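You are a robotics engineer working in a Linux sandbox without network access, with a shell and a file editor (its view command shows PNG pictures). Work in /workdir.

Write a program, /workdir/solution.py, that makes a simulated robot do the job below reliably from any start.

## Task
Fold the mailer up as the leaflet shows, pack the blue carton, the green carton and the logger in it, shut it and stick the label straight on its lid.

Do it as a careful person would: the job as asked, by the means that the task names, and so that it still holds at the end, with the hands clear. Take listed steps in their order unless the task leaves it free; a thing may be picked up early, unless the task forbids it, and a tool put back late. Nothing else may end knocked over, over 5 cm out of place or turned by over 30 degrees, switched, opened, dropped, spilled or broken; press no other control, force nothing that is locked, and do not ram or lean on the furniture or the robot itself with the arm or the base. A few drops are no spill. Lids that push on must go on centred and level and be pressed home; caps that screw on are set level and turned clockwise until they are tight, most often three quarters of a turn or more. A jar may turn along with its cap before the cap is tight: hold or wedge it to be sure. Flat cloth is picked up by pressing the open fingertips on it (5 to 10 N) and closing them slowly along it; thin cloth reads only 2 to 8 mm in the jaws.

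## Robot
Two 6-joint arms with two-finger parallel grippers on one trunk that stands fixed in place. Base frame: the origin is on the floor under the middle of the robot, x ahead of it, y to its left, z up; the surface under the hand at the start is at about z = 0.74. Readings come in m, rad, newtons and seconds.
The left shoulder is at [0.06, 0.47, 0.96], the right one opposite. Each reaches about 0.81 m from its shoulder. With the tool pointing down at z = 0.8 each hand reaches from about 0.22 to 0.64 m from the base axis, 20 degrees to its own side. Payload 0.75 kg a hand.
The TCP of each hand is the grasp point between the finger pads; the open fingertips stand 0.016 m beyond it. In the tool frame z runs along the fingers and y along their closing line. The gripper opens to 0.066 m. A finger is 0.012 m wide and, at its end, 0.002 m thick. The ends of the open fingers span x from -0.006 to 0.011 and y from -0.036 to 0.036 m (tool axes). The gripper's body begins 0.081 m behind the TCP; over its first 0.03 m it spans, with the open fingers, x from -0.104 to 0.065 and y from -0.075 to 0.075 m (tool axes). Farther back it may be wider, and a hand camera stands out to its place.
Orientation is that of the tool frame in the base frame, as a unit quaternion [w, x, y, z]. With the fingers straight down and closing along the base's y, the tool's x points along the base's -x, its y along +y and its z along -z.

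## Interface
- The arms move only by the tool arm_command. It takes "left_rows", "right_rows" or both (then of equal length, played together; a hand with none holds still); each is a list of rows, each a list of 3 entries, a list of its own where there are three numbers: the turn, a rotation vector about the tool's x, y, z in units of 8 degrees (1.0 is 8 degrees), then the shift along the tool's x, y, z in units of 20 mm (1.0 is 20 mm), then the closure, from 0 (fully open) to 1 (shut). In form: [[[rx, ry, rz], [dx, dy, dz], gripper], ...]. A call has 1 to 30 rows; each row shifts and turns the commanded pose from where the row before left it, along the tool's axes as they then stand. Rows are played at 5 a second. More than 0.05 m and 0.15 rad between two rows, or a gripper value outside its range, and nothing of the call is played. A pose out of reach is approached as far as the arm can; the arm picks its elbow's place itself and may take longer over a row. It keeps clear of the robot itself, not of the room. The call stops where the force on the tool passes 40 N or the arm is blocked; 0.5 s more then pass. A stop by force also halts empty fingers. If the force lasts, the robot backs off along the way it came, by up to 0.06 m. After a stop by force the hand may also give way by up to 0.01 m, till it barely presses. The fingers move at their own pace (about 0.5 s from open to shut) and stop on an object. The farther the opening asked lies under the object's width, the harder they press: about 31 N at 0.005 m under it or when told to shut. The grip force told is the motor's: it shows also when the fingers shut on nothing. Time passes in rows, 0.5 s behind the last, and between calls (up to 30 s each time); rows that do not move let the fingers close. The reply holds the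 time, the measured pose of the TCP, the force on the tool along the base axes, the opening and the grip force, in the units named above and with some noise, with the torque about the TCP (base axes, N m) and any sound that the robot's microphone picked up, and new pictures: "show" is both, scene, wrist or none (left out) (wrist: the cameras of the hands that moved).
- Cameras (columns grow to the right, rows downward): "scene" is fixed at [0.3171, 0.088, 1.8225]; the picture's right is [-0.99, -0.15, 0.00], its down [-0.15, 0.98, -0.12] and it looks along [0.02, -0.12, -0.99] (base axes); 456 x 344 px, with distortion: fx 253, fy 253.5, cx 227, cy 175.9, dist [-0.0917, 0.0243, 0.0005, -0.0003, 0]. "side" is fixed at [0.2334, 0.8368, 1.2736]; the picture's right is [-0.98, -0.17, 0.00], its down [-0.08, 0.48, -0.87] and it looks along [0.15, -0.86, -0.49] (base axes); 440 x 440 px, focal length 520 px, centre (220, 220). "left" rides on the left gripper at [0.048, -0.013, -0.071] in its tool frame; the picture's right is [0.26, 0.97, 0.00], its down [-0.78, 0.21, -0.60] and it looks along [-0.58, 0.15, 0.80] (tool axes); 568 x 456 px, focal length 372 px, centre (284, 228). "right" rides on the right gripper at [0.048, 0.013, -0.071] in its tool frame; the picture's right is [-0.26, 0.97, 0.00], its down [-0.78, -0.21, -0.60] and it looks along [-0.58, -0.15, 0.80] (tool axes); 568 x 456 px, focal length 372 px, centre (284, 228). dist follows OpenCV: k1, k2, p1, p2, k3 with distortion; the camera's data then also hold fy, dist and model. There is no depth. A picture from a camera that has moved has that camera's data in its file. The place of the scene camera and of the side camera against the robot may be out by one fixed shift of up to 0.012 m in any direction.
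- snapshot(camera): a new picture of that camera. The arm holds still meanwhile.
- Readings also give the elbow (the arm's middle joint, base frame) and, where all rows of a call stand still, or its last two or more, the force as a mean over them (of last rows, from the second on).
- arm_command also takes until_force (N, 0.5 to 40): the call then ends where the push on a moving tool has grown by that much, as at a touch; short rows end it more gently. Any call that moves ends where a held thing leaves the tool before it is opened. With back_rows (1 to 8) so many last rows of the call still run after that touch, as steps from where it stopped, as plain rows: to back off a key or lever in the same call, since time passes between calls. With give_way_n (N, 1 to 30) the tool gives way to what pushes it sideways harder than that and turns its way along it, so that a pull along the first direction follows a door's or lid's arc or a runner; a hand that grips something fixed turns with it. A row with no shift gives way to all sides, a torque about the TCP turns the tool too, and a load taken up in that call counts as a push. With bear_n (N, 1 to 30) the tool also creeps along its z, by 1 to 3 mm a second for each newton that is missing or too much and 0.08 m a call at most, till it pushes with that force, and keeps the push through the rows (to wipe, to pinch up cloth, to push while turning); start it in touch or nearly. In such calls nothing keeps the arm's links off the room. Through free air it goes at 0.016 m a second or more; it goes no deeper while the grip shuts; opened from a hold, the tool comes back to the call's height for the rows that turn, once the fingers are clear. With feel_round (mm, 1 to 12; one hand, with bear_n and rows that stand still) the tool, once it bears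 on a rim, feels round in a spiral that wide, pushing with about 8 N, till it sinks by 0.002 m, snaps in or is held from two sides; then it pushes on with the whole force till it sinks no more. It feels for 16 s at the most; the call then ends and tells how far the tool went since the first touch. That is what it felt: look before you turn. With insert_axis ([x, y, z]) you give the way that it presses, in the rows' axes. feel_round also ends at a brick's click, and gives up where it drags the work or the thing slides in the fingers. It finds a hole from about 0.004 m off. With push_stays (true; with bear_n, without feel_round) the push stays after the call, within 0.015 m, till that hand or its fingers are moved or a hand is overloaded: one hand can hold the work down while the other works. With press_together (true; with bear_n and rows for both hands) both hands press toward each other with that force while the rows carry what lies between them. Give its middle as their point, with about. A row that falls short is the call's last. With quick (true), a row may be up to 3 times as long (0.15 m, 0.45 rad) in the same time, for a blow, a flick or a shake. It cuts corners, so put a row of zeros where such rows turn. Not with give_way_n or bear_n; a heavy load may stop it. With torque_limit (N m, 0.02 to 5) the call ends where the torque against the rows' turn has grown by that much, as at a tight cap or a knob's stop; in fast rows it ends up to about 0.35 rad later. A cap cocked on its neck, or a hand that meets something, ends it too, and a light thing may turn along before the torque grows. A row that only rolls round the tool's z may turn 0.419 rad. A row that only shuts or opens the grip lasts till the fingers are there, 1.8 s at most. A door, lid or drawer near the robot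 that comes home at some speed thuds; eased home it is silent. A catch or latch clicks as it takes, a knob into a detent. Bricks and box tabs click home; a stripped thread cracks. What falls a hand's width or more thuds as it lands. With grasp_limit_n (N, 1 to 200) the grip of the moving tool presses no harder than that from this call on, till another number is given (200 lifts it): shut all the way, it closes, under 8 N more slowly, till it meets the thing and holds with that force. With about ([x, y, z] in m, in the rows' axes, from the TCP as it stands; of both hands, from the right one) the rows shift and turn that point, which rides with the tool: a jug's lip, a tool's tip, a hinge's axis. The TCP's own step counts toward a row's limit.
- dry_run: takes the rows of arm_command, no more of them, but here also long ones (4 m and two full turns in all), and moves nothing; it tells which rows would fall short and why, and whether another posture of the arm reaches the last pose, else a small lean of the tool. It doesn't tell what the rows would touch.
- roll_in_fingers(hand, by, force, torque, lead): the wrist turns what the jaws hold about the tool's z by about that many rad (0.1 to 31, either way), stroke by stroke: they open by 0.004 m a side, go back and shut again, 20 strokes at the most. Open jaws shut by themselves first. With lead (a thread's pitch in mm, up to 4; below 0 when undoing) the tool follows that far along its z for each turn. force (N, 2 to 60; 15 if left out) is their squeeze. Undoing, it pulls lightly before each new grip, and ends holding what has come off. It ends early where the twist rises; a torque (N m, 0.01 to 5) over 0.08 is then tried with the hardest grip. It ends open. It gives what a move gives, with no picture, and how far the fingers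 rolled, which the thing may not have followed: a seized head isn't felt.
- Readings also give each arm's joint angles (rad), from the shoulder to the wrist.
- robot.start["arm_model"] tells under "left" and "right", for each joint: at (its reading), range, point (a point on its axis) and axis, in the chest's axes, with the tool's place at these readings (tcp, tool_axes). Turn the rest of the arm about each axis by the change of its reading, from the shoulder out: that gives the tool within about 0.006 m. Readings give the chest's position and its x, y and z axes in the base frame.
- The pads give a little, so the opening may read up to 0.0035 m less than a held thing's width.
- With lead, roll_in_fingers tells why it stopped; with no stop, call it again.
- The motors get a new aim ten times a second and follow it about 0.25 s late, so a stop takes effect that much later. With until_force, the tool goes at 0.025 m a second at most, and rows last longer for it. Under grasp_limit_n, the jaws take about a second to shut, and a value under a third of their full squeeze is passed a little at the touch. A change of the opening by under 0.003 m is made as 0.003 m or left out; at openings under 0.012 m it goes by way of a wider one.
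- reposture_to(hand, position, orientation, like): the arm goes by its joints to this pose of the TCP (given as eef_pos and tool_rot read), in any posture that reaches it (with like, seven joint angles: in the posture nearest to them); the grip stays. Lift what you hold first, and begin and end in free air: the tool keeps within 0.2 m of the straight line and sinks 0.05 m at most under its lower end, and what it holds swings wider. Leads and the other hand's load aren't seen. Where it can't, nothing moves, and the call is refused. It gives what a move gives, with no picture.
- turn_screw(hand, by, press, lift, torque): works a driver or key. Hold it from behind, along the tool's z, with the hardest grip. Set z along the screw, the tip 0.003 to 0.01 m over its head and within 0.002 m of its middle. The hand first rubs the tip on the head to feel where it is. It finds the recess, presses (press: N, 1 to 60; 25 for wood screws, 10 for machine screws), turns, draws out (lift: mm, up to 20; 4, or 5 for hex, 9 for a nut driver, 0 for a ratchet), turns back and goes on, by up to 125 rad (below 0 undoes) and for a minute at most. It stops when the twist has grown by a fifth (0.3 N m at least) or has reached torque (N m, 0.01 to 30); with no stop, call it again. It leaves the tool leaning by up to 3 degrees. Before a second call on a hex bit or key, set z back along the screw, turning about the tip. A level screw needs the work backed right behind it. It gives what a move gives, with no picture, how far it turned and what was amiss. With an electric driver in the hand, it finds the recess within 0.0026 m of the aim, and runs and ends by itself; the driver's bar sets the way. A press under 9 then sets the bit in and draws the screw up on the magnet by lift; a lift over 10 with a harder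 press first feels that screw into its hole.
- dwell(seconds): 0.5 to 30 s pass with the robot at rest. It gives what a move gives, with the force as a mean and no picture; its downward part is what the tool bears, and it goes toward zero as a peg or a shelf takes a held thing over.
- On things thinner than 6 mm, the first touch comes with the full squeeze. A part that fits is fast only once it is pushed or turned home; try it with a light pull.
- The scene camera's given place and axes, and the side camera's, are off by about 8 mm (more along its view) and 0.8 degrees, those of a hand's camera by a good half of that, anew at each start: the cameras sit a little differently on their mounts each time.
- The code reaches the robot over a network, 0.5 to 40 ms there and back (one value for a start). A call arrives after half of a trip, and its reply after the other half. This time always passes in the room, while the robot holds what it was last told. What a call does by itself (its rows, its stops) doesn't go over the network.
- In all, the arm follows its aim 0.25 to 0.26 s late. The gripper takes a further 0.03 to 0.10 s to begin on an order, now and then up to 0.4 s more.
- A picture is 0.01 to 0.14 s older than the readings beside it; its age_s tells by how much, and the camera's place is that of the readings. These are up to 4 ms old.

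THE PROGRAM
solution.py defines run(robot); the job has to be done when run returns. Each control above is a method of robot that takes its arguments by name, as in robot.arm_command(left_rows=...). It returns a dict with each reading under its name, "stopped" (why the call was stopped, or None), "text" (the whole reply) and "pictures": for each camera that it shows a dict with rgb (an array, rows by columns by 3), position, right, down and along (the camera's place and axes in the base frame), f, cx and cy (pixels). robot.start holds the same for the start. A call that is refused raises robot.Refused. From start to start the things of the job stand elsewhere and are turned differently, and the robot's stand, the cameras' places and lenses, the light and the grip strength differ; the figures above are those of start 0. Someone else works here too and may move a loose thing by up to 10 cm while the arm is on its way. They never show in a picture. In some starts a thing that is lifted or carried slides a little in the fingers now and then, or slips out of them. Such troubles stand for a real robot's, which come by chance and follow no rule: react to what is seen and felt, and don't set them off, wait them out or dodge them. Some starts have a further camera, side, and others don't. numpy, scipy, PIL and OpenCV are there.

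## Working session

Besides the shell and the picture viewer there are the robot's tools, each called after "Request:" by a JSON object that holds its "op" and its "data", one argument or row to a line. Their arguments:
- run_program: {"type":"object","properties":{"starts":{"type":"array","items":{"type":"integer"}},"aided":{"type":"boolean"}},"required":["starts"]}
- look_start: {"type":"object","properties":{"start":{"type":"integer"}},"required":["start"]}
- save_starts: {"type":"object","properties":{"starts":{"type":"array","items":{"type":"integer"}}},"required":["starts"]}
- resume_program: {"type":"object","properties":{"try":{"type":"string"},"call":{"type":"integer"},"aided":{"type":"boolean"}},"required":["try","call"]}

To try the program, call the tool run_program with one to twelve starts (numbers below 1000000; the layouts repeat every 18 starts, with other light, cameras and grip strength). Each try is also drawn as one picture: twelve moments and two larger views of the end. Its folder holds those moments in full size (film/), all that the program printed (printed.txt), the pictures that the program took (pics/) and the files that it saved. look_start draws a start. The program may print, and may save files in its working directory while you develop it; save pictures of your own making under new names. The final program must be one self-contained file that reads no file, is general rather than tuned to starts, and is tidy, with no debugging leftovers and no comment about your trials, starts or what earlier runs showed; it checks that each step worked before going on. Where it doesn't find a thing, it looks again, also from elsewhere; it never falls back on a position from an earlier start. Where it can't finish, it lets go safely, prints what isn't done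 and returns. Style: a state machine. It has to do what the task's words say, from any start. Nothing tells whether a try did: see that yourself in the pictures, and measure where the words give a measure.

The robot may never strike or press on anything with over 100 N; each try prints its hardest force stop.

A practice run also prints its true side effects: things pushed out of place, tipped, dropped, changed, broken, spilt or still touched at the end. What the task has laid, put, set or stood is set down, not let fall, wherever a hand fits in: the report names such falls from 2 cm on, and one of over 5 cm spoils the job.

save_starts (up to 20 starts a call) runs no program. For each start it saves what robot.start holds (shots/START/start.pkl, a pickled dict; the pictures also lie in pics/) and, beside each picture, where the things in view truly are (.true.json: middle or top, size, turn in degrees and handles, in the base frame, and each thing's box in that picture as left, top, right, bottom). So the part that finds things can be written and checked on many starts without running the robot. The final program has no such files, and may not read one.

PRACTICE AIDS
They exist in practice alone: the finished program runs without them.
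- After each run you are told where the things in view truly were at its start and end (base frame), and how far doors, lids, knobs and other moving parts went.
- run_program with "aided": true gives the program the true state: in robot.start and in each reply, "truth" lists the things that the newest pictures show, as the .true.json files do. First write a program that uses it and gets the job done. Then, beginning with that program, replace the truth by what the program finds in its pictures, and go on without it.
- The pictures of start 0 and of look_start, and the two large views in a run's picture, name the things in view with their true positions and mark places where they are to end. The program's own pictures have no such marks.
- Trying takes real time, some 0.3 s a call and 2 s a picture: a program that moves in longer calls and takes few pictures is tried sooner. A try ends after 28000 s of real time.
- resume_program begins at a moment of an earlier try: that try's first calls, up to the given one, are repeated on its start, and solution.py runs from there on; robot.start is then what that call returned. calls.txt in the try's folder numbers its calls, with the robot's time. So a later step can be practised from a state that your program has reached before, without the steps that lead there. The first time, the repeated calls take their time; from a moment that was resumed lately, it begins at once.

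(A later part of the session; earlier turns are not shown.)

```bash
cd /workdir; cat dev/p2_arm.py; cat dev/exp1.py
```

```text
# ---------------------------------------------------------------- the arms

JOINTS = [0, 1, 3, 4, 5, 6]
FRICTION = mm(2.2, 1.5, 7.2, 1.8, 2.8, 1.8)     # rad by which a joint trails its command
LOADED = mm(0.0, 1.65, 0.0, 0.0, 0.0, 0.0)      # more of that for each N m of the arm's weight
SAG = mm(0.0, 2.2, 2.0, 4.0, 2.5, 1.0)          # rad by which a joint yields to each N m of that weight
STIFFNESS = np.array([80.0, 250, 200, 70, 60, 12])     # N m for each rad
NO_PUSH = np.zeros(3)


class Arm:
    """Kinematics of one arm, its calibration, and an estimate of the command that it holds."""

    def __init__(self, start, hand):
        model, chest = start['arm_model'][hand], np.array(start['chest position'])
        self.hand = hand
        self.at = np.array(model['at'])[JOINTS]
        self.range = np.array(model['range'])[JOINTS]
        self.points = np.array(model['point'])[JOINTS] + chest
        self.axes = np.array([unit(model['axis'][i]) for i in JOINTS])
        self.tcp = np.array(model['tcp']) + chest
        self.tool = Rotation.from_matrix(np.array(model['tool_axes']).T).as_matrix()
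        self.offset = np.zeros(6)
        along = unit([-0.578, SIDE[hand] * 0.153, 0.8016])
        right = unit(np.cross(along, Z))
        self.mount = (np.column_stack([right, np.cross(along, right), along]), mm(48, -SIDE[hand] * 12.7, -72))
        self.read(start)
        self.restart()
        self.opening = self.width

    def chain(self, q):
        R, t, points, axes = np.eye(3), np.zeros(3), [], []
        for point, axis, angle in zip(self.points, self.axes, q - self.at):
            points.append(R @ point + t)
            axes.append(R @ axis)
            turn = from_rotvec(axis * angle)
            t = t + R @ (point - turn @ point)
            R = R @ turn
        return R @ self.tcp + t, R @ self.tool, np.array(points), np.array(axes)

    def solve(self, p, R, q):
        """Joint angles near q that give the pose, and by how much they miss it."""
        for _ in range(60):
            p0, R0, points, axes = self.chain(q)
            error = np.r_[p - p0, 0.2 * to_rotvec(R @ R0.T)]
            if np.linalg.norm(error) < 2e-5:
                break
            J = np.vstack([np.cross(axes, p0 - points).T, 0.2 * axes.T])
            step = J.T @ np.linalg.solve(J @ J.T + 1e-5 * np.eye(6), error)
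            q = np.clip(q + step * min(1.0, 0.3 / np.abs(step).max()), self.range[:, 0], self.range[:, 1])
        return q, np.linalg.norm(error)

    def softness(self, q):
        """How far each joint sags, and how far it trails."""
        p, R, points, axes = self.chain(q)
        weights = ((1, 7.8, (points[1] + 2 * points[2]) / 3), (2, 7.4, (points[2] + points[4]) / 2),
                   (5, 8.8, 0.6 * points[4] + 0.4 * p - 0.01 * R[:, 0]))
        load = sum(w * np.cross(axes, c - points)[:, 2] * (np.arange(6) <= last) for last, w, c in weights)
        return SAG * load, FRICTION + LOADED * np.abs(load)

    def restart(self):
        """After a stop, the command lies where the arm is."""
        self.aim, self.wound, self.command = self.q, self.q, self.q + self.softness(self.q)[0]
        self.lean, self.push, self.trust, self.planted = np.zeros(6), NO_PUSH, 0, False

    def read(self, reply):
        hand = self.hand
        self.q = self.solve(np.array(reply[hand + '_eef_pos']), from_quat(reply[hand + '_tool_rot']),
                            np.array(reply[hand + '_joint angles'])[JOINTS])[0]
        self.width = reply[hand + '_gripper_width']
        self.force = np.array(reply[hand + '_wrist_force'])

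    def pose(self):
        """Where the tool truly is."""
        return self.chain(self.q + self.offset)[:2]

    def aimed(self):
        """Where the tool was last sent."""
        return self.chain(self.aim + self.offset)[:2]

    def camera(self):
        p, R = self.pose()
        return R @ self.mount[0], p + R @ self.mount[1]

    def settle(self, before):
        """After a move through free air, the joints' friction tells where the command must lie."""
        sag, friction = self.softness(self.q)
        self.trust += 1
        lag = self.command - sag - self.q
        sliding = (np.abs(self.q - before) > 0.002) & (np.abs(self.lean) > 0.9)
        lag += max(0.3, 1 / self.trust) * (np.where(sliding, self.lean * friction, np.clip(lag, -friction, friction)) - lag)
        self.command = self.q + sag + lag

    def rows(self, poses):
        """Rows that take the true tool through the poses, led ahead by the joints' friction, sag and push."""
        q, wound, lean, rows, plan = self.aim, self.wound, self.lean, [], []
        p0, R0 = self.chain(self.command)[:2]
        for p, R, opening, push in poses:
            q, miss = self.solve(p, R, q + self.offset)
            if miss > 0.002:
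                raise Trouble(f'the {self.hand} hand cannot reach {np.round(p, 3)}')
            points, axes = self.chain(q)[2:]
            q = q - self.offset
            goal = q + np.cross(axes, p + TIP * R[:, 2] - points) @ push / STIFFNESS
            wound, lean = goal, lean if self.planted else np.clip(lean + (goal - wound) / 0.0008, -1, 1)
            sag, friction = self.softness(q)
            command = wound + lean * friction + sag
            p1, R1 = self.chain(command)[:2]
            rows.append([(to_rotvec(R0.T @ R1) / np.radians(8)).tolist(), (R0.T @ (p1 - p0) / 0.02).tolist(),
                         float(np.clip(1 - opening / OPEN, 0, 1))])
            plan.append((q, wound, command, lean, push))
            p0, R0 = p1, R1
        return rows, plan


class Body:
    """Both arms and the cameras."""

    def __init__(self, robot):
        self.robot = robot
        self.arms = {hand: Arm(robot.start, hand) for hand in HANDS}
        self.fixed = {name: camera_pose(picture) for name, picture in robot.start['pictures'].items()
                      if name not in HANDS}
        self.reply = robot.start

    def take(self, reply):
        self.reply = reply
        for arm in self.arms.values():
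            arm.read(reply)

    def move(self, ways, step=0.025, turn=0.11, touching=False, rest=0, **options):
        """Take the hands, in step, through their waypoints: position, orientation, opening and, if any, push."""
        poses = {hand: [] for hand in ways}
        now = {hand: (*self.arms[hand].aimed(), self.arms[hand].opening, self.arms[hand].push) for hand in ways}
        for k in range(max(len(way) for way in ways.values())):
            goal = {hand: [a if b is None else b for a, b in zip(now[hand], (*way[min(k, len(way) - 1)], NO_PUSH))]
                    for hand, way in ways.items()}
            turns = {hand: to_rotvec(goal[hand][1] @ now[hand][1].T) for hand in ways}
            count = max(1, *(int(np.ceil(max(np.linalg.norm(goal[hand][0] - now[hand][0]) / step,
                                             np.linalg.norm(goal[hand][3] - now[hand][3]) / 4,
                                             np.linalg.norm(turns[hand]) / turn) - 0.1)) for hand in ways))
            for hand in ways:
                (p0, R0, w0, f0), (p1, _, w1, f1) = now[hand], goal[hand]
                poses[hand] += [(p0 + (p1 - p0) * t, from_rotvec(turns[hand] * t) @ R0, w0 + (w1 - w0) * t, f0 + (f1 - f0) * t)
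                                for t in np.arange(1, count + 1) / count]
            now = goal
        return self.play({hand: way + way[-1:] * rest for hand, way in poses.items()}, touching, options)

    def play(self, poses, touching, options):
        """Send one row for each pose; go on where a call only ended because a flap gave way between the jaws."""
        while poses:
            plans = {hand: self.arms[hand].rows(way[:30]) for hand, way in poses.items()}
            before = {hand: self.arms[hand].q for hand in poses}
            self.take(self.robot.arm_command(**{hand + '_rows': plan[0] for hand, plan in plans.items()}, show='none', **options))
            stopped = self.reply['stopped']
            done = min(30, *(len(way) for way in poses.values()))
            gave = re.search(r'row (\d+).*held thing left', self.reply['text']) if touching else None
            if gave:
                done = min(done, int(gave[1]))
            for hand, way in poses.items():
                arm = self.arms[hand]
                arm.aim, arm.wound, arm.command, arm.lean, arm.push = plans[hand][1][done - 1]
                arm.last, arm.opening = way[done - 1], way[done - 1][2]
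            if stopped or 'out of reach' in self.reply['text']:
                pressing = {hand: [arm.last] * 2 for hand, arm in self.arms.items() if arm.planted}
                for hand in HANDS if stopped else poses:
                    self.arms[hand].restart()
                if not gave or (pressing and not self.play(pressing, False, {})):
                    return False
                for hand in pressing:
                    self.arms[hand].planted = True
                done -= done > 1
            elif not touching and done == max(len(way) for way in poses.values()):
                for hand in poses:
                    if not self.arms[hand].push.any():
                        self.arms[hand].settle(before[hand])
            poses = {hand: way[done:] for hand, way in poses.items() if way[done:]}
        return True

    def look(self, name):
        """A new picture, with the camera's calibrated pose."""
        picture = prepare(self.robot.snapshot(camera=name)['pictures'][name])
        picture['name'] = name
        if name in HANDS:
            picture['q'] = self.arms[name].q
        picture['pose'] = self.arms[name].camera() if name in HANDS else self.fixed[name]
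        return picture


def dr(a): return np.cos(np.radians(a)),np.sin(np.radians(a))
def now(b,n): return b.robot.truth['mailer '+n]['now']
class E2:
    def __init__(s,b,place): s.b=b; s.place=np.array(place,float)
    def W(s,hand,tip,tilt,opening=0.0,finger=0,place=None):
        place=s.place if place is None else place
        S=np.diag([1.0,SIDE[hand],1.0]); M=rot(Z,place[2])
        R=M@S@rot(Y,-(tilt[3] if len(tilt)>3 else 0))@rot(X,-tilt[0])@rot(Y,-tilt[1])@DOWN@rot(Z,tilt[2])@S
        return np.array([*place[:2],TABLE])+M@S@mm(*tip[:3])-R@[0.0023,SIDE[hand]*finger*(opening/2+0.001),TIP],R,opening,(M@S@np.array(tip[3:],float) if len(tip)>3 else NO_PUSH)
    def tip(s,h,finger=0):
        a=s.b.arms[h]; p,R=a.pose(); return 1000*(rot(Z,s.place[2]).T@(p+R@[0.0023,SIDE[h]*finger*(a.width/2+0.001),TIP]-[*s.place[:2],TABLE]))*[1,SIDE[h],1]
    def go(s,h,pts,tilt,w=0.,finger=0,say=True,**kw):
        if not isinstance(tilt,list): tilt=[tilt]*len(pts)
        ok=s.b.move({h:[s.W(h,p,t,w,finger) for p,t in zip(pts,tilt)]},**kw)
        if say: print('  ',s.b.robot.n,h[0],np.array(pts[-1],float),'->',s.tip(h,finger),'F',s.b.arms[h].force,s.b.arms[h].width)
        return ok
    def see(s,*cams,tag=''):
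        pics=[s.b.look(c) for c in cams]; report(s.b.robot,tag); return pics
    def sync(s):
        s.see('scene'); m=s.b.robot.truth['mailer']; s.place=np.array([*m['centre'][:2],m['yaw']+90.])
    def hold(s,h,u,v,tilt,f=15,w=0.,z=100):
        s.go(h,[(u,v,z),(u,v,12)],tilt,w,say=False); s.go(h,[(u,v,1),(u,v,1,0,0,-f)],tilt,w,step=0.004,touching=True)
    def up(s,*hands,z=0.1):
        s.b.move({h:[(s.b.arms[h].aimed()[0],None,None),(s.b.arms[h].aimed()[0]+[0,0,z],None,None)] for h in hands},touching=True)
    def slide(s,goal,f=6):
        def W(h,z,f,t):
            pl=s.place+(goal-s.place)*t; p,_,w,F=s.W(h,(50,80,z,0,0,-f),(0,0,0),place=pl); R=s.W(h,(0,0,0),(20,10,0),place=goal)[1]
            return p+[0,0,-TIP]-R[:,2]*TIP,R,w,F
        s.b.move({h:[W(h,100,0,0),W(h,12,0,0)] for h in HANDS})
        s.b.move({h:[W(h,1,0,0),W(h,1,f,0)] for h in HANDS},step=0.004,touching=True)
        s.b.move({h:[W(h,1,f,t) for t in np.linspace(0.1,1,10)] for h in HANDS},step=0.006,touching=True,rest=2)
        s.place=goal; print([ (s.tip(h),s.b.arms[h].force) for h in HANDS]); s.up(*HANDS,z=0.08); s.sync()

class E3(E2):
    held=None
    def hold(s,h,u,v,tilt,f=14,w=0.,z=100):
        E2.hold(s,h,u,v,tilt,f,w,z); s.held=(h,s.W(h,(u,v,1,0,0,-f),tilt,w)); s.b.arms[h].planted=True
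    def let(s,z=0.1):
        h=s.held[0]; s.held=None; s.b.arms[h].planted=False; s.up(h,z=z)
    def go(s,h,pts,tilt,w=0.,finger=0,say=True,opp=0.7,**kw):
        if not isinstance(tilt,list): tilt=[tilt]*len(pts)
        if not isinstance(w,list): w=[w]*len(pts)
        ways={h:[s.W(h,p,t,ww,finger) for p,t,ww in zip(pts,tilt,w)]}
        if s.held and s.held[0]!=h:
            o,H=s.held
            if any(W[3][:2].any() for W in ways[h]) or s.b.arms[o].push[:2].any():
                ways[o]=[(*H[:3],H[3]-opp*W[3]*[1,1,0]) for W in ways[h]]
        ok=s.b.move(ways,**kw)
        if say: print('  ',s.b.robot.n,h[0],np.array(pts[-1],float),'->',s.tip(h,finger),'F',s.b.arms[h].force,'w%.1f'%(s.b.arms[h].width*1000),*(('| H',s.tip(OTHER[h]),s.b.arms[OTHER[h]].force) if s.held else ()))
        if not ok: print('CUT')
        return ok
    def turn(s,*cams,tag=''): return s.see(*cams,tag=tag)

def tline(e,h,pts,tilts,w=0.,finger=0,cams=None,**kw):
    for p,t in zip(pts,tilts if isinstance(tilts,list) else [tilts]*len(pts)):
        e.go(h,[p],t,w,finger,touching=True,**kw); e.see(*(cams or [h]))

def pry(e,h,edge,out,top,f=10,down=18,bias=0.3,spin=None,dwell=15):
    """edge (u,v) own side; out: 'front' or 'side'"""
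    b=e.b; a=b.arms[h]; L0=2.4
    spin=(0 if out=='side' else 90) if spin is None else spin
    d=np.array({'front':[-1,0],'far':[1,0],'side':[0,1]}[out]); g=-1 if spin==0 or out=='far' else 1
    u,v=np.array(edge)+d*(3-67)
    def W(L,z,F,w,cmd):
        p,R,_,P=e.W(h,(u,v,z,0,0,-F),(L*d[1],-L*d[0],spin),w,g); return p,R,cmd,P
    def moment(): return np.array(b.reply[h+'_moment'])@np.cross(rot(Z,e.place[2])@[d[0],d[1]*SIDE[h],0],Z)
    def say(t): print('  ',b.robot.n,t,'in',e.tip(h,g),'out',e.tip(h,-g),'F',a.force,'M%.2f'%moment(),'w%.1f'%(a.width*1000),b.reply[h+'_gripper_force'])
    L=L0+bias
    b.move({h:[W(L,70,0,OPEN,OPEN),W(L,12,0,OPEN,OPEN)]})
    b.move({h:[W(L,2,0,OPEN,OPEN),W(L,2,down,OPEN,OPEN)]},step=0.003,touching=True); say('down'); a.planted=True
    for k in range(5):
        if moment()<0.1: break
        L-=0.3; b.move({h:[W(L,2,down,OPEN,OPEN)]},touching=True); say('%.1f'%L)
    b.move({h:[W(L,2,down,OPEN-0.003,0.054)]},touching=True,rest=3,grasp_limit_n=f); say('shut')
    w=a.width; a.planted=False
    b.move({h:[W(L-t,2,down,w-0.007*(1-dr(t)[0]),0.048) for t in (1,2,4,7,top/2,top)]},touching=True,turn=0.04,rest=dwell); say('top'); e.see(h)
    p,R=a.aimed(); b.move({h:[(p,R,0.048,a.push/2),(p,R,OPEN,a.push/2)]},touching=True,rest=1)
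    b.move({h:[(p,R,OPEN),(p+0.07*Z,R,OPEN)]},touching=True); e.see(h); e.sync()

def slide(s,goal,f=11,mu=0.35,spot=(50,80),tilt=(20,10,0)):
    def P(h,t): return s.W(h,(*spot,1),(0,0,0),place=s.place+(goal-s.place)*t)[0]-Z*TIP
    def W(h,z,f,t,drag=0):
        R=s.W(h,(0,0,0),tilt,place=goal)[1]
        return P(h,t)+Z*(z-1)/1000-R[:,2]*TIP,R,0.0,-f*Z+drag*f*unit(P(h,t+0.01)-P(h,t))
    s.b.move({h:[W(h,100,0,0),W(h,12,0,0)] for h in HANDS})
    s.b.move({h:[W(h,1,0,0),W(h,1,f,0)] for h in HANDS},step=0.004,touching=True)
    s.b.move({h:[W(h,1,f,t,mu) for t in np.linspace(0.1,1,10)] for h in HANDS},step=0.006,touching=True,rest=2)
    s.place=goal; print([ (s.tip(h),s.b.arms[h].force) for h in HANDS]); s.up(*HANDS,z=0.08); s.sync()
E3.slide=slide
def travel(e,ways,z=1.0):
    """joint space at height"""
    b=e.b; out={}
    for h,W in ways.items():
        a=b.arms[h]; p0,R0=a.aimed(); 
        q0=a.solve(p0*[1,1,0]+Z*max(z,p0[2]),R0,a.aim+a.offset)[0]
        best=None
        for roll in (-2,-0.7,0.7,2):
            q1,miss=a.solve(W[0]*[1,1,0]+Z*max(z,W[0][2]),W[1],np.r_[SIDE[h]*0+a.at[0]*0+q0[0],0.0,1.2,0,1.0,roll])
            if miss<1e-3 and q1[4]>0.05 and (best is None or np.abs(q1[3:]).sum()<np.abs(best[3:]).sum()): best=q1
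        if best is None: raise Trouble('no posture')
        out[h]=[(*a.chain(q0+(best-q0)*t)[:2],W[2]) for t in np.linspace(0,1,9)]+[W]
    return b.move(out,step=0.03,turn=0.12)
E3.travel=travel
def bring(e,goal,tol=(0.006,0.008,2.5),**kw):
    goal=np.array(goal,float)
    for k in range(3):
        if (np.abs(e.place-goal)<tol).all(): return
        e.slide(goal,**kw)
E3.bring=bring
```

```bash
cd /workdir; for f in exp0 exp2 e18 e20 e21 e22 e23 e31 e32 devjob; do echo "#### $f"; cat dev/$f.py; done; cat mkx.sh ck.sh; cat dev/mock.py
```

```text
#### exp0
def PARK(h): return (np.array([0.27,SIDE[h]*0.36,1.02]),DOWN,OPEN)
def view_pose(arm,target,dist,lean,pitch,roll):
    s=SIDE[arm.hand]; R=rot(X,-s*lean)@rot(Y,pitch)@DOWN@rot(Z,-s*roll)
    look=R@arm.mount[0]@unit([0,-0.2,1])
    return target-look*dist-R@arm.mount[1],R,OPEN
def survey(b):
    b.move({h:[(b.arms[h].pose()[0]*[1,1,0]+[0,0,1.02],None,None),PARK(h)] for h in HANDS})
    pics=[b.look(n) for n in b.fixed]
    place,share=find_flat_blank(pics[0]); print('coarse',place*[1000,1000,1],share)
    for h in HANDS:
        s=SIDE[h]; M=rot(Z,place[2]); c=np.array([*place[:2],TABLE])
        for u,v,dist,lean,pitch,roll in ((60,90,0.30,0,0,0),(30,110,0.24,10,20,35),(70,60,0.27,35,-10,-30),(40,60,0.25,45,25,0),(20,100,0.22,20,10,-60)):
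            t=c+M@mm(u,s*v,0)
            for k in range(10):
                W=view_pose(b.arms[h],t+[0,s*0.02*k,0],dist,lean,pitch,roll); q,miss=b.arms[h].solve(W[0],W[1],b.arms[h].q)
                if miss<1e-3 and q[2]>0.7: break
            b.move({h:[W]}); pics.append(b.look(h))
        b.move({h:[PARK(h)]})
    t=time.time(); place=calibrate(b,pics,place); print('place',place*[1000,1000,1],time.time()-t)
    for h in HANDS: print(h,np.degrees(b.arms[h].offset),b.arms[h].mount[1]*1000)
    return place,pics

class Ex:
    def __init__(s,b,place): s.b=b; s.place=np.array(place)
    @property
    def M(s): return rot(Z,s.place[2])
    def P(s,u,v,z): return np.array([*s.place[:2],TABLE])+s.M@mm(u,v,z)
    def W(s,pt,R,finger=0,w=0.):
        R=s.M@R; return s.P(*pt[:3])-R@[0.0023,finger*(w/2+0.001),0.016],R,w,(s.M@np.array(pt[3:],float) if len(pt)>3 else NO_PUSH)
    def tip(s,h,finger=0):
        a=s.b.arms[h]; p,R=a.pose(); return 1000*s.M.T@(p+R@[0.0023,finger*(a.width/2+0.001),0.016]-s.P(0,0,0))
    def go(s,h,pts,R,finger=0,w=0.,say=False,**kw):
        ok=s.b.move({h:[s.W(p,R,finger,w) for p in pts]},**kw)
        if say: print('  ',s.b.robot.n,h[0],np.array(pts[-1],float),'->',s.tip(h,finger),'F',s.b.arms[h].force,s.b.arms[h].width,s.b.reply[h+'_gripper_force'])
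        return ok
    def tcp(s,h):
        return 1000*s.M.T@(s.b.arms[h].pose()[0]-s.P(0,0,0))
    def shift(s,h,d,w=None,R=None,say=True,**kw):
        a=s.b.arms[h]; ok=s.b.move({h:[(a.aimed()[0]+s.M@mm(*d),None if R is None else s.M@R,w)]},**kw)
        if say: print('  ',s.b.robot.n,h[0],'by',d,'tips',s.tip(h,-1),s.tip(h,1),'F',a.force,a.width,s.b.reply[h+'_gripper_force'])
        return ok
    def see(s,*cams,tag=''):
        pics=[s.b.look(c) for c in cams]; report(s.b.robot,tag); return pics
    def sync(s):
        m=s.b.robot.truth['mailer']; s.place=np.array([*m['centre'][:2],m['yaw']+90.])
def dr(a): return np.cos(np.radians(a)),np.sin(np.radians(a))
def now(b,n): return b.robot.truth['mailer '+n]['now']
#### exp2
def slide(s,goal,f=12,mu=0.4,spot=(-10,136),tilt=(15,0,90)):
    b=s.b; start=s.place.copy()
    def P(h,pl): return np.array([*pl[:2],TABLE])+rot(Z,pl[2])@mm(spot[0],SIDE[h]*spot[1],0)
    def W(h,z,f,pl,drag=np.zeros(3)):
        R=s.W(h,(0,0,0),tilt,place=pl)[1]
        return P(h,pl)+Z*z/1000-R@[0.0023,0,TIP],R,0.0,-f*Z+f*drag
    def tips(): return {h:b.arms[h].pose()[0]+b.arms[h].pose()[1]@[0.0023,0,TIP] for h in HANDS}
    s.travel({h:W(h,90,0,start) for h in HANDS})
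    b.move({h:[W(h,12,0,start)] for h in HANDS})
    b.move({h:[W(h,2,0,start),W(h,2,f,start)] for h in HANDS},step=0.004,touching=True)
    t0=tips(); aim=start.copy(); target=goal.copy(); at=start
    for k in range(4):
        D={h:mu*unit(P(h,goal)-P(h,at)) for h in HANDS}
        b.move({h:[W(h,2,f,aim+(target-aim)*t,D[h]) for t in (0.1,0.4,0.7,1)] for h in HANDS},step=0.008,touching=True,rest=2); aim=target.copy()
        t1=tips(); d0,d1=(t['left']-t['right'] for t in (t0,t1)); turn=np.degrees(np.arctan2(d1[1],d1[0])-np.arctan2(d0[1],d0[0]))
        c=(t1['left']+t1['right'])/2+rot(Z,turn)@(np.array([*start[:2],0])-(t0['left']+t0['right'])/2); at=np.array([c[0],c[1],start[2]+turn]); print('   slid',at*[1000,1000,1])
        if (np.abs(at-goal)<[0.003,0.004,1.2]).all(): break
        target=target+0.8*(goal-at)
    b.move({h:[W(h,2,f,at),W(h,2,0,at),W(h,90,0,at)] for h in HANDS},touching=True); s.sync()
E3.slide=slide
def lift_lid(e):
    b=e.b
    e.travel({'right':e.W('right',(15,35,110),(15,20,90)),'left':e.W('left',(163,100,110),(0,0,0),OPEN)})
    pry(e,'left',(163,130),'side',20,f=9)
    e.hold('right',15,35,(15,20,90),14); e.sync()
    h='left'; r=115; w=OPEN; g=1; T=(48,0,0)
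    e.go(h,[(54+r,150,70),(54+r,142,10)],T,w,g,say=False)
    e.go(h,[(54+r,140,0),(54+r,140,-1,0,0,-3)],T,w,g,step=0.002,touching=True); z0=e.tip(h,g)[2]
    e.go(h,[(54+r,140,z0+1),(54+r,122,z0+1),(54+r,105,z0+8)],T,w,g,step=0.006,touching=True); e.see(h)
    def arc(a,v=105): c,s=dr(a); return (54+r*c,v,1.4+r*s)
    A=(10,20,30,40,50,60,70,76)
    e.go(h,[arc(a) for a in A],[(48,0,0,0.25*a) for a in A],w,g,touching=True,step=0.012,rest=20); e.see(h,'scene')
    e.go(h,[arc(a) for a in (60,45,36)]+[arc(36,170)],[(48,0,0,0.25*a) for a in (60,45,36,36)],w,g); e.let(); e.see('side'); e.sync()
def over_back(e):
    b=e.b
    def arc(a,v=55):
        r,L,sw=(np.interp(a,(15,60,90,120,150,175),t) for t in ((180,174,170,165,150,140),(62,58,55,45,30,25),(10,4,0,-5,-15,-20)))
        c,s=dr(a); return (54+r*c,v,1.4+r*s),(L,0,90,sw)
    h='right'; a0=now(b,'back wall')-14
    p,t=arc(a0,130)
    e.travel({'left':e.W('left',(-10,190,100),(20,0,90),OPEN),'right':e.W('right',(p[0],p[1],120),t)})
    e.hold('left',-10,190,(20,0,90),16,OPEN); e.sync()
    def sweep(L,**k): P=[arc(*a) if isinstance(a,tuple) else arc(a) for a in L]; e.go(h,[p for p,t in P],[t for p,t in P],touching=True,step=0.02,**k)
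    sweep([(a0,130),(a0,55),*np.linspace(a0,141,11)[1:]]); b.take(b.robot.dwell(seconds=7))
    sweep([*range(130,59,-12),(60,130)]); e.let(); e.see('side','left'); e.sync()
_slide=slide
E3.slide=lambda s,goal: _slide(s,goal,spot=(-6,165),tilt=(15,0,-90))
#### e18
def run(robot):
    b,place=load_ck(robot); e=E3(b,place); e.sync(); h='left'; a=b.arms[h]
    e.travel({'left':e.W('left',(-78,75,150),(0,0,90),OPEN),'right':e.W('right',(20,110,150),(20,0,0),OPEN)})
    pry(e,h,(-108.8,75),'front',38)
    e.go(h,[(-114,70,90)],(25,7,90),OPEN,-1)
    e.hold("right",20,58,(0,0,0),16,OPEN); e.sync(); save_ck(b,e.place)
    th=now(b,'front wall'); c,s=dr(th); eu,ez=-54-54.8*c,54.8*s
    e.go(h,[(eu-12,70,40),(eu-10,70,7)],(25,7,90),OPEN,-1)
    e.go(h,[(eu+3,70,7),(eu+3,70,7,6,0,0)],(25,7,90),OPEN,-1,touching=True,step=0.004); e.see(h)
    for t in (32,42,55):
        c2,s2=dr(t); e.go(h,[(-54-54.8*c2+3,70,7+54.8*(s2-s)*(0.9 if t<50 else 0.8),5,0,2)],(25,7,90),OPEN,-1,touching=True,step=0.004); e.see(h)
    for t in (70,90,110,125,137):
        c2,s2=dr(t); e.go(h,[(-54-40*c2-1.4*s2,70,1.4+40*s2-1.4*c2+(3 if t>100 else 0),3*s2,0,3*c2)],(25,7,90),OPEN,-1,touching=True,step=0.006); e.see(h)
    b.take(b.robot.dwell(seconds=6)); e.see('side')
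    e.go(h,[(-54,70,45),(-75,70,45),(-80,70,100)],(25,7,90),OPEN,-1); e.let(); e.see(h,'side'); e.sync(); save_ck(b,e.place)
#### e20
def pry2(e,h,edge,out,top,f=10,down=18,bias=0.3,spin=None,dwell=15,gap=3):
    b=e.b; a=b.arms[h]; L0=2.4
    spin=(0 if out=='side' else 90) if spin is None else spin
    d=np.array({'front':[-1,0],'far':[1,0],'side':[0,1]}[out]); g=-1 if spin==0 or out=='far' else 1
    u,v=np.array(edge)+d*(gap-67)
    def W(L,z,F,w,cmd):
        p,R,_,P=e.W(h,(u,v,z,0,0,-F),(L*d[1],-L*d[0],spin),w,g); return p,R,cmd,P
    def moment(): return np.array(b.reply[h+'_moment'])@np.cross(rot(Z,e.place[2])@[d[0],d[1]*SIDE[h],0],Z)
    def say(t): print('  ',b.robot.n,t,'in',e.tip(h,g),'out',e.tip(h,-g),'F',a.force,'M%.2f'%moment(),'w%.1f'%(a.width*1000),b.reply[h+'_gripper_force'],np.round(a.q*1000))
    L=L0+bias
    b.move({h:[W(L,70,0,OPEN,OPEN),W(L,12,0,OPEN,OPEN)]})
    b.move({h:[W(L,2,0,OPEN,OPEN),W(L,2,down,OPEN,OPEN)]},step=0.003,touching=True); say('down'); a.planted=True
    b.move({h:[W(L,2,down,OPEN-0.003,0.054)]},touching=True,rest=5,grasp_limit_n=f); say('shut'); e.see(h)
    w=a.width; a.planted=False
    for t in (1,2,4,7,11,top/2,top):
        b.move({h:[W(L-t,2,down,w-0.007*(1-dr(t)[0]),0.048)]},touching=True,turn=0.04); say(t); e.see(h)
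    p,R=a.aimed(); b.move({h:[(p,R,0.048,a.push/2),(p,R,OPEN,a.push/2)]},touching=True,rest=1)
    b.move({h:[(p,R,OPEN),(p+0.07*Z,R,OPEN)]},touching=True); e.see(h); e.sync()
def run(robot):
    b,place=load_ck(robot); e=E3(b,place); e.sync()
    e.travel({'right':e.W('right',(-10,192,110),(10,0,-90),OPEN),'left':e.W('left',(230,50,110),(0,0,90),OPEN)})
    pry2(e,'left',(263,40),'far',30,f=11); save_ck(b,e.place)
#### e21
def raise_back(e):
    b=e.b; h='left'; w=OPEN
    def arc(a,push=0,r=None):
        r0,v,L,sw=(np.interp(a,(0,8,25,60,90,120,142),t) for t in ((184,184,184,182,176,170,165),(74,66,54,52,52,52,52),(42,50,62,62,58,45,35),(0,0,0,-8,-15,-18,-20)))
        c,s=dr(a); r=r or r0; return (54+r*c,v,1.4+r*s,0,-push,0),(L,0,0,sw)
    def sweep(L,**k): P=[arc(a,np.interp(a,(8,30),(2,0))) for a in L]; e.go(h,[p for p,t in P],[t for p,t in P],w,1,touching=True,step=0.015,**k)
    T=(42,0,0)
    e.travel({'right':e.W('right',(-5,30,110),(15,0,-90),0.03),h:e.W(h,(238,92,90),T,w,1)})
    e.hold('right',-5,30,(15,0,-90),16,0.03); e.sync()
    e.go(h,[(238,92,10)],T,w,1)
    e.go(h,[(238,90,0),(238,90,-1,0,0,-3)],T,w,1,step=0.002,touching=True); z0=e.tip(h,1)[2]
    e.go(h,[(238,90,z0+1),(238,74,z0+1),(238,74,z0+1,0,-2,0)],T,w,1,step=0.004,touching=True); e.see(h)
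    for L in ([4,8],[16,25,36,48,60],[70,78]): sweep(L); e.see(h,'side')
    b.take(b.robot.dwell(seconds=4))
    sweep([66,54,42,30]); e.let(); e.see(h,'side')
    e.travel({'right':e.W('right',(-10,185,110),(10,0,-90),OPEN)}); e.hold('right',-10,185,(10,0,-90),16,OPEN); e.sync()
    for L in ([40,50,60],[70,80,90],[100,110,120],[130,141]): sweep(L); e.see(h,'side')
    b.take(b.robot.dwell(seconds=6))
    sweep([130,118,106,94,82,70,64]); p,t=arc(64); e.go(h,[(p[0],190,p[2]+20)],t,w,1); e.let(); e.see('side',h); e.sync()
def run(robot):
    b,place=load_ck(robot); e=E3(b,place); e.sync()
    raise_back(e); save_ck(b,e.place)
#### e22
def ear(s,phi,th=77):
    c,sn=dr(th); r,rho=24,np.interp(phi,(0,90,150),(41,38,34))
    n=np.array([-s*sn,0,c]); H=np.array([s*(54+r*c),92.4,1.4+r*sn]); cp,sp=dr(phi)
    d=cp*Y+sp*n; out=sp*Y-cp*n
    tilt=(np.interp(phi,(25,60,90),(30,16,12)),np.interp(phi,(0,30,60,100),(0,4,12,17)),90) if s>0 else (10,np.interp(phi,(0,60),(-6,0)),90)
    return H+rho*d+out*np.interp(phi,(0,90),(2,6)),tilt,(np.interp(phi,(40,90),(OPEN,0.03)) if s>0 else 0.)
def ears(e,h,T):
    b=e.b; o=OTHER[h]; HT=(0,19,0)
    p,t,w=ear(1,-22)
    e.travel({o:e.W(o,(-7,112,110),HT,OPEN),h:e.W(h,(p[0],175,110),t,w,1)})
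    e.hold(o,-7,112,HT,16,OPEN); e.sync()
    def sweep(s,L,**k): P=[ear(s,a) for a in L]; e.go(h,[p[0] for p in P],[p[1] for p in P],[p[2] for p in P],1,touching=True,step=0.012,say=False,**k)
    e.go(h,[(p[0],175,35),p+[0,20,0]],t,w,1)
    sweep(1,[-22,-10,0,15,30]); sweep(1,[45,60,75]); sweep(1,[90,105,120,136]); b.take(b.robot.dwell(seconds=T[0])); e.see(h,'side')
    sweep(1,[120,105,90,75,60]); p,t,w=ear(1,60); p2,t2,_=ear(-1,-50); e.see(h)
    e.go(h,[p+[0,35,40],(p2[0],p2[1]+10,75)],[t,t2],[w,0],1,grasp_limit_n=200,rest=3); e.go(h,[p2+[0,10,0]],t2)
    sweep(-1,[-50,-25,0,20,40,60]); sweep(-1,[80,100,116,132]); b.take(b.robot.dwell(seconds=T[1])); e.see(h)
    sweep(-1,[110,90,70,55]); p,t,w=ear(-1,55); e.go(h,[p+[0,20,70]],t); e.let(); e.see(h,'side'); e.sync()
def run(robot):
    b,place=load_ck(robot); e=E3(b,place); e.sync()
    ears(e,'left',(30,12)); save_ck(b,e.place); ears(e,'right',(8,20)); save_ck(b,e.place)
#### e23
def ear(s,phi,th=77):
    c,sn=dr(th); r,rho=24,np.interp(phi,(0,90,150),(41,38,34))
    n=np.array([-s*sn,0,c]); H=np.array([s*(54+r*c),92.4,1.4+r*sn]); cp,sp=dr(phi)
    d=cp*Y+sp*n; out=sp*Y-cp*n
    tilt=(np.interp(phi,(25,60,90),(30,16,12)),np.interp(phi,(0,30,60,100),(0,4,12,17)),90) if s>0 else (10,np.interp(phi,(0,60),(-6,0)),90)
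    return H+rho*d+out*np.interp(phi,(0,90),(2,6)),tilt,(np.interp(phi,(40,90),(OPEN,0.03)) if s>0 else 0.)
def ears(e,h,T):
    b=e.b; o=OTHER[h]; HT=(0,19,0)
    p,t,w=ear(1,-22)
    e.travel({o:e.W(o,(-7,112,110),HT,OPEN),h:e.W(h,(p[0],175,110),t,w,1)})
    e.hold(o,-7,112,HT,16,OPEN); e.sync()
    def sweep(s,L,**k): P=[ear(s,a) for a in L]; e.go(h,[p[0] for p in P],[p[1] for p in P],[p[2] for p in P],1,touching=True,step=0.012,say=False,**k)
    e.go(h,[(p[0],175,35),p+[0,20,0]],t,w,1)
    for L in ([-22,-10,0,15,30],[37,45],[52,60],[67,75],[82,90],[97,105,112,120,128,136]): sweep(1,L); print(L[-1],ear(1,L[-1])[0],e.tip(h,1),b.arms[h].force,b.arms[h].width,b.reply[h+'_gripper_force'],b.arms[h].q[3:]); e.see(h)
    b.take(b.robot.dwell(seconds=T[0])); e.see(h,'side')
    sweep(1,[120,105,90,75,60]); p,t,w=ear(1,60); p2,t2,_=ear(-1,-50); e.see(h)
    e.go(h,[p+[0,35,40],(p2[0],p2[1]+10,75)],[t,t2],[w,0],1,grasp_limit_n=200,rest=3); e.go(h,[p2+[0,10,0]],t2)
    sweep(-1,[-50,-25,0,20,40,60]); sweep(-1,[80,100,116,132]); b.take(b.robot.dwell(seconds=T[1])); e.see(h)
    sweep(-1,[110,90,70,55]); p,t,w=ear(-1,55); e.go(h,[p+[0,20,70]],t); e.let(); e.see(h,'side'); e.sync()
def run(robot):
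    b,place=load_ck(robot); e=E3(b,place); e.sync()
    ears(e,'right',(6,6)); save_ck(b,e.place)
#### e31
U=-16
def lift(a):
    R=np.interp(a,(0,20,60,90),(114.8,113,98,95)); c,s=dr(a); H=np.interp(a,(20,50),(6,0)); V=np.interp(a,(0,6),(0,1.4))
    return (-6,95.8+R*c+1.4*s,np.interp(a,(0,10),(-1.5,-2))+R*s,0,-H*c-V*s,-H*s+V*c),(np.interp(a,(0,25),(5,22)),np.interp(a,(20,70),(0,10)),0),np.interp(a,(50,90),(OPEN,0.035)),1
def over(b):
    c,s=dr(b); r=np.interp(b,(0,90,180),(38,38,35)); hv=np.interp(b,(20,100),(95.8,89.2)); hz=np.interp(b,(20,100),(62,56))
    v,z=hv-r*s+2.4*c,hz+r*c+2.4*s; L=np.interp(b,(70,90,120,150),(30,25,10,0))
    w=np.clip(((np.interp(b,(60,85),(103,98))-v)/dr(L)[0]-2)/1000,0,OPEN) if b>55 else 0.052
    return (U,v,z,0,-3*max(c,0)-np.interp(b,(60,90,130),(0,1.5,0)),-3*s-np.interp(b,(120,150),(0,3))),(L,np.interp(b,(0,60,90,120),(10,13,17,24)),0),w,-1
def earpress(tf,tb,F,dz=0,v=100,L=20,rho=(44,35)):
    P=[]
    for sg,t,q in ((-1,tf,rho[0]),(1,tb,rho[1])):
        r=37+(49.6-q)*0.596; c,s=dr(t); P.append(np.array([sg*(54+r*c-q*s),1.4+r*s+q*c]))
    d=P[1]-P[0]; m=(P[0]+P[1])/2
    return (m[0],v,m[1]+dz,0,-F*0.15,-F),(L,0,-90,np.degrees(np.arctan2(d[1],d[0]))),np.linalg.norm(d)/1000-0.002
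def sweep(e,h,f,L,look=True,**k):
    P=[f(a) for a in L]; e.go(h,[p[0] for p in P],[p[1] for p in P],[p[2] for p in P],P[0][3],touching=True,step=0.006,opp=0.5,say=look,**k)
    if look: e.see(h)
def raise_side(e,h):
    b=e.b; o=OTHER[h]; HT=(0,3,-90); T=(5,0,0); u=-6
    e.travel({o:e.W(o,(-10,45,110),HT,0.04),h:e.W(h,(u,217,90),T,OPEN,1)})
    e.hold(o,-10,45,HT,16,0.04); e.sync()
    e.go(h,[(u,216,10)],T,OPEN,1,say=False)
    e.go(h,[(u,216,0),(u,216,-1,0,0,-3)],T,OPEN,1,step=0.002,touching=True,say=False); z0=e.tip(h,1)[2]
    e.go(h,[(u,216,z0,0,0,-1),(u,211,z0,0,-2,-1),(u,211,z0,0,-6,0)],T,OPEN,1,step=0.002,touching=True,rest=1,say=False)
    sweep(e,h,lift,[2,4,8,14,20,30,40,50,60,70,80,90,96],False); b.take(b.robot.dwell(seconds=5))
    e.go(h,[(u,130,88),(u,170,70),(u,190,75),(u,235,85),(u,235,140)],(22,10,0),0.035,1,step=0.012,say=False); e.let(); e.see(h)
def roll(e,h,first):
    b=e.b; o=OTHER[h]; T=(30,10,0)
    if first:
        tf,tb=now(b,'front wall'),now(b,'back wall')
        def press(t,F,dz=0,v=88,**k):
            p,T,w=earpress(tf+(88-tf)*t,tb+(88-tb)*t,F,dz,v=v); e.go(o,[p],T,w,**k); return e.W(o,p,T,w)
        p,HT,w=earpress(tf,tb,0,70,v=99); e.travel({o:e.W(o,p,HT,w),h:e.W(h,(U,190,120),T,0.052,-1)})
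        press(0,0,8,99,say=False); press(0,3,0,99,touching=True,step=0.003); press(0,4,0,86,touching=True,step=0.003); e.see(o)
        for t,F in ((0.1,10),(0.4,15),(0.8,18),(1,18)):
            H=press(t,F,0,86,touching=True,step=0.003); e.see(o)
        e.held=(o,H); b.arms[o].planted=True; e.see('side','scene')
    else:
        HT=(10,0,-90); e.travel({o:e.W(o,(-10,52,110),HT,0.04),h:e.W(h,(U,190,120),T,0.052,-1)}); e.hold(o,-10,52,HT,16,0.04)
    e.go(h,[(U,190,100),(U,185,62)],T,0.052,-1,say=False)
    e.go(h,[(U,150,90),(U,125,94,0,-2,0)],T,0.052,-1,touching=True,step=0.008); e.see(h)
    for L in ([0,15,30,45,60,70,80],[90,100,110,120],[130,140,150,160,170]): sweep(e,h,over,L)
    T=(0,24,0)
    e.go(h,[(U,92.4,22,0,0,-3)],T,0.0,touching=True,rest=4,grasp_limit_n=12); e.see(h)
    e.go(h,[(U,92.4,19,0,0,-18)],T,0.0,touching=True,rest=3); e.see(h)
    e.go(h,[(U,92.4,22)]*2,T,[0.0,0.03],touching=True,rest=2,grasp_limit_n=200,say=False)
    p,R=b.arms[h].aimed(); b.move({h:[(p-0.08*R[:,2],R,0.03)]}); e.let(); e.see(h,'side'); e.sync(); save_ck(b,e.place)
def run(robot):
    b,place=load_ck(robot); e=E3(b,place); e.sync()
    e.slide(np.array([0.41,0.02,0.]))
    raise_side(e,'right'); raise_side(e,'left'); e.sync(); save_ck(b,e.place)
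    roll(e,'left',True); roll(e,'right',False)
#### e32
def lift(a,F=6):
    R=np.interp(a,(0,20,60,90),(114.8,113,98,95)); c,s=dr(a); H=np.interp(a,(20,50),(F,0)); V=np.interp(a,(0,6),(0,1.4))
    return (-6,95.8+R*c+1.4*s,np.interp(a,(0,10),(-1.5,-2))+R*s,0,-H*c-V*s,-H*s+V*c),(np.interp(a,(0,25),(5,22)),np.interp(a,(20,70),(0,10)),0),np.interp(a,(50,90),(OPEN,0.035)),1
def sweep(e,h,f,L,look=True,**k):
    P=[f(a) for a in L]; e.go(h,[p[0] for p in P],[p[1] for p in P],[p[2] for p in P],P[0][3],touching=True,step=0.006,opp=0.5,say=look,**k)
    if look: e.see(h)
def raise_side(e,h,F):
    b=e.b; o=OTHER[h]; HT=(0,3,-90); T=(5,0,0); u=-6
    e.travel({o:e.W(o,(-10,45,110),HT,0.04),h:e.W(h,(u,217,90),T,OPEN,1)})
    e.hold(o,-10,45,HT,16,0.04); e.sync()
    e.go(h,[(u,216,10)],T,OPEN,1,say=False)
    e.go(h,[(u,216,0),(u,216,-1,0,0,-3)],T,OPEN,1,step=0.002,touching=True); z0=e.tip(h,1)[2]
    e.go(h,[(u,216,z0,0,0,-1),(u,211,z0,0,-2,-1),(u,211,z0,0,-F,0)],T,OPEN,1,step=0.002,touching=True,rest=1); e.see(h)
    for L in ([2,4],[8],[14],[20],[30]): sweep(e,h,lambda a:lift(a,F),L)
    e.go(h,[(u,235,85),(u,235,140)],(22,10,0),0.035,1,step=0.012,say=False); e.let(); e.see(h)
def run(robot):
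    b,place=load_ck(robot); e=E3(b,place); e.sync()
    e.slide(np.array([0.41,0.02,0.])); save_ck(b,e.place)
    raise_side(e,'right',6); raise_side(e,'left',6)
#### devjob
import pickle, time
np.set_printoptions(linewidth=200,suppress=True,precision=1)
class Spy:
    """dev: records truth and pictures"""
    def __init__(s,robot): s.rb=robot; s.start=robot.start; s.Refused=robot.Refused; s.n=0; s.truth={}; s.fresh=set(); s.note(robot.start)
    def note(s,r):
        for t in r.get('truth') or []: s.truth[t['name']]=t; s.fresh.add(t['name'])
        if 'text' in r:
            for l in r['text'].split('\n'):
                if ': [' not in l and not l.startswith(('time_s','left_gr','right_gr','left_hand','taken')) and l.strip() and 'picture' not in l and 'stops so far' not in l: print('   >',s.n,l[:200])
        return r
    def __getattr__(s,k):
        f=getattr(s.rb,k)
        def g(**kw):
            s.n+=1; return s.note(f(**kw))
        return g
def short(n): return n.replace('mailer ','').replace('right ','R').replace('left ','L').replace(' wall','').replace('wall ','').replace('lid wing','wing').replace('front ear','fear').replace('back ear','bear').replace(' flap','')
def report(spy,tag=''):
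    m=spy.truth.get('mailer')
    if m: print(f'[{spy.n}]',tag,' '.join(f"{short(k)}={v['now']:.0f}" for k,v in sorted(spy.truth.items()) if 'now' in v and k in spy.fresh and abs(v['now'])>0.5),'|',m['centre'],m['yaw']+90,'tilt',m['tilt'])
    spy.fresh=set()
BASE_CALL=0; CKPT=None
def save_ck(b,state,tag=''):
    n=b.robot.n
    pickle.dump(dict(n=n,arms={h:a.__dict__ for h,a in b.arms.items()},fixed=b.fixed,state=state,truth=b.robot.truth),open(f'ck_{n}.pkl','wb')); print('CK',n,tag)
def load_ck(robot):
    import base64,zlib
    d=pickle.loads(zlib.decompress(base64.b64decode(CKPT))); spy=Spy(robot); spy.n=d['n']; spy.truth=d['truth']
    b=Body.__new__(Body); b.robot=spy; b.fixed=d['fixed']; b.reply=robot.start; b.arms={}
    for h,v in d['arms'].items(): a=Arm.__new__(Arm); a.planted=False; a.__dict__.update(v); b.arms[h]=a
    return b,d['state']
#!/bin/sh
cd /workdir/dev; cat p1_base.py p2_arm.py p3_see.py devjob.py exp0.py exp1.py "$@" > ../solution.py
#!/bin/sh
# ck.sh runs/xxx N : embed checkpoint in solution.py
python3 -c "
import base64,zlib,sys
open('/workdir/solution.py','a').write('\nCKPT=%r\n'%base64.b64encode(zlib.compress(open('/workdir/$1/ck_$2.pkl','rb').read())).decode())"
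"""kinematic dry run of solution.py: checks row limits and reach. truth is static except for slides."""
import runpy,pickle,sys,copy,numpy as np,io,contextlib,os
os.chdir('/tmp'); G=runpy.run_path('/workdir/solution.py'); g=G['run'].__globals__
from scipy.spatial.transform import Rotation
class Refused(Exception): pass
class Mock:
    Refused=Refused
    def __init__(s):
        s.start=pickle.load(open('/workdir/shots/17/start.pkl','rb')); s.calls=0; s.rows=0; s.worst={}
    def bind(s,b):
        s.b=b; s.arms=copy.deepcopy(b.arms); s.cmd={h:a.chain(a.command)[:2] for h,a in s.arms.items()}; s.w={h:a.width for h,a in s.arms.items()}
    def reply(s):
        r=dict(stopped=None,text='',pictures=s.start['pictures'])
        for h,a in s.arms.items():
            p,R=a.chain(a.q)[:2]; x,y,z,w=Rotation.from_matrix(R).as_quat()
            r.update({h+'_eef_pos':p,h+'_tool_rot':[w,x,y,z],h+'_joint angles':np.insert(a.q,2,0),h+'_gripper_width':s.w[h],h+'_wrist_force':np.zeros(3),h+'_moment':np.zeros(3),h+'_gripper_force':0})
        return r
    def arm_command(s,**k):
        s.calls+=1
        for h,a in s.arms.items():
            rows=k.get(h+'_rows') or []; assert len(rows)<=30
            for i,(r,d,c) in enumerate(rows):
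                r=np.radians(8)*np.array(r); d=0.02*np.array(d)
                if np.linalg.norm(d)>0.05 or np.linalg.norm(r)>0.15: raise Refused(f'row {i} {h} {np.linalg.norm(d)} {np.linalg.norm(r)}')
                p,R=s.cmd[h]; s.cmd[h]=(p+R@d,R@g['from_rotvec'](r)); q,miss=a.solve(*s.cmd[h],a.q); a.q=q-a.softness(q)[0]; s.w[h]=0.066*(1-c)
                if miss>0.001: print('MISS',s.calls,h,i,miss,file=sys.stderr)
                if abs(q[4])<0.2 or abs(q[3])>2.7 or abs(q[5])>2.8 or q[4]>2.05: s.worst[s.calls,h]=np.round(q,2)
        s.rows+=len(k.get('left_rows') or k.get('right_rows')); return s.reply()
    def dwell(s,**k): s.calls+=1; return s.reply()
    def snapshot(s,**k): s.calls+=1; return s.reply()
m=Mock(); old=g['load_ck']
def load(rb):
    b,st=old(rb); m.bind(b); return b,st
g['load_ck']=load; g['prepare']=lambda p:dict(p); g['save_ck']=lambda *a,**k:None
E3=g['E3']; sl=E3.slide
def slide(e,goal,**k):
    sl(e,goal,**k); t=e.b.robot.truth['mailer']; t['centre'][:2]=goal[:2]; t['yaw']=goal[2]-90; e.place=goal
E3.slide=slide
N=g['now']; FAKE=eval(sys.argv[1]) if len(sys.argv)>1 else {}
g['now']=lambda b,n: FAKE[n] if n in FAKE else N(b,n)
with contextlib.redirect_stdout(io.StringIO()): g['run'](m)
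print('mock ok',m.calls,'calls',m.rows,'rows'); [print(' near limit',k,v) for k,v in m.worst.items()]
```

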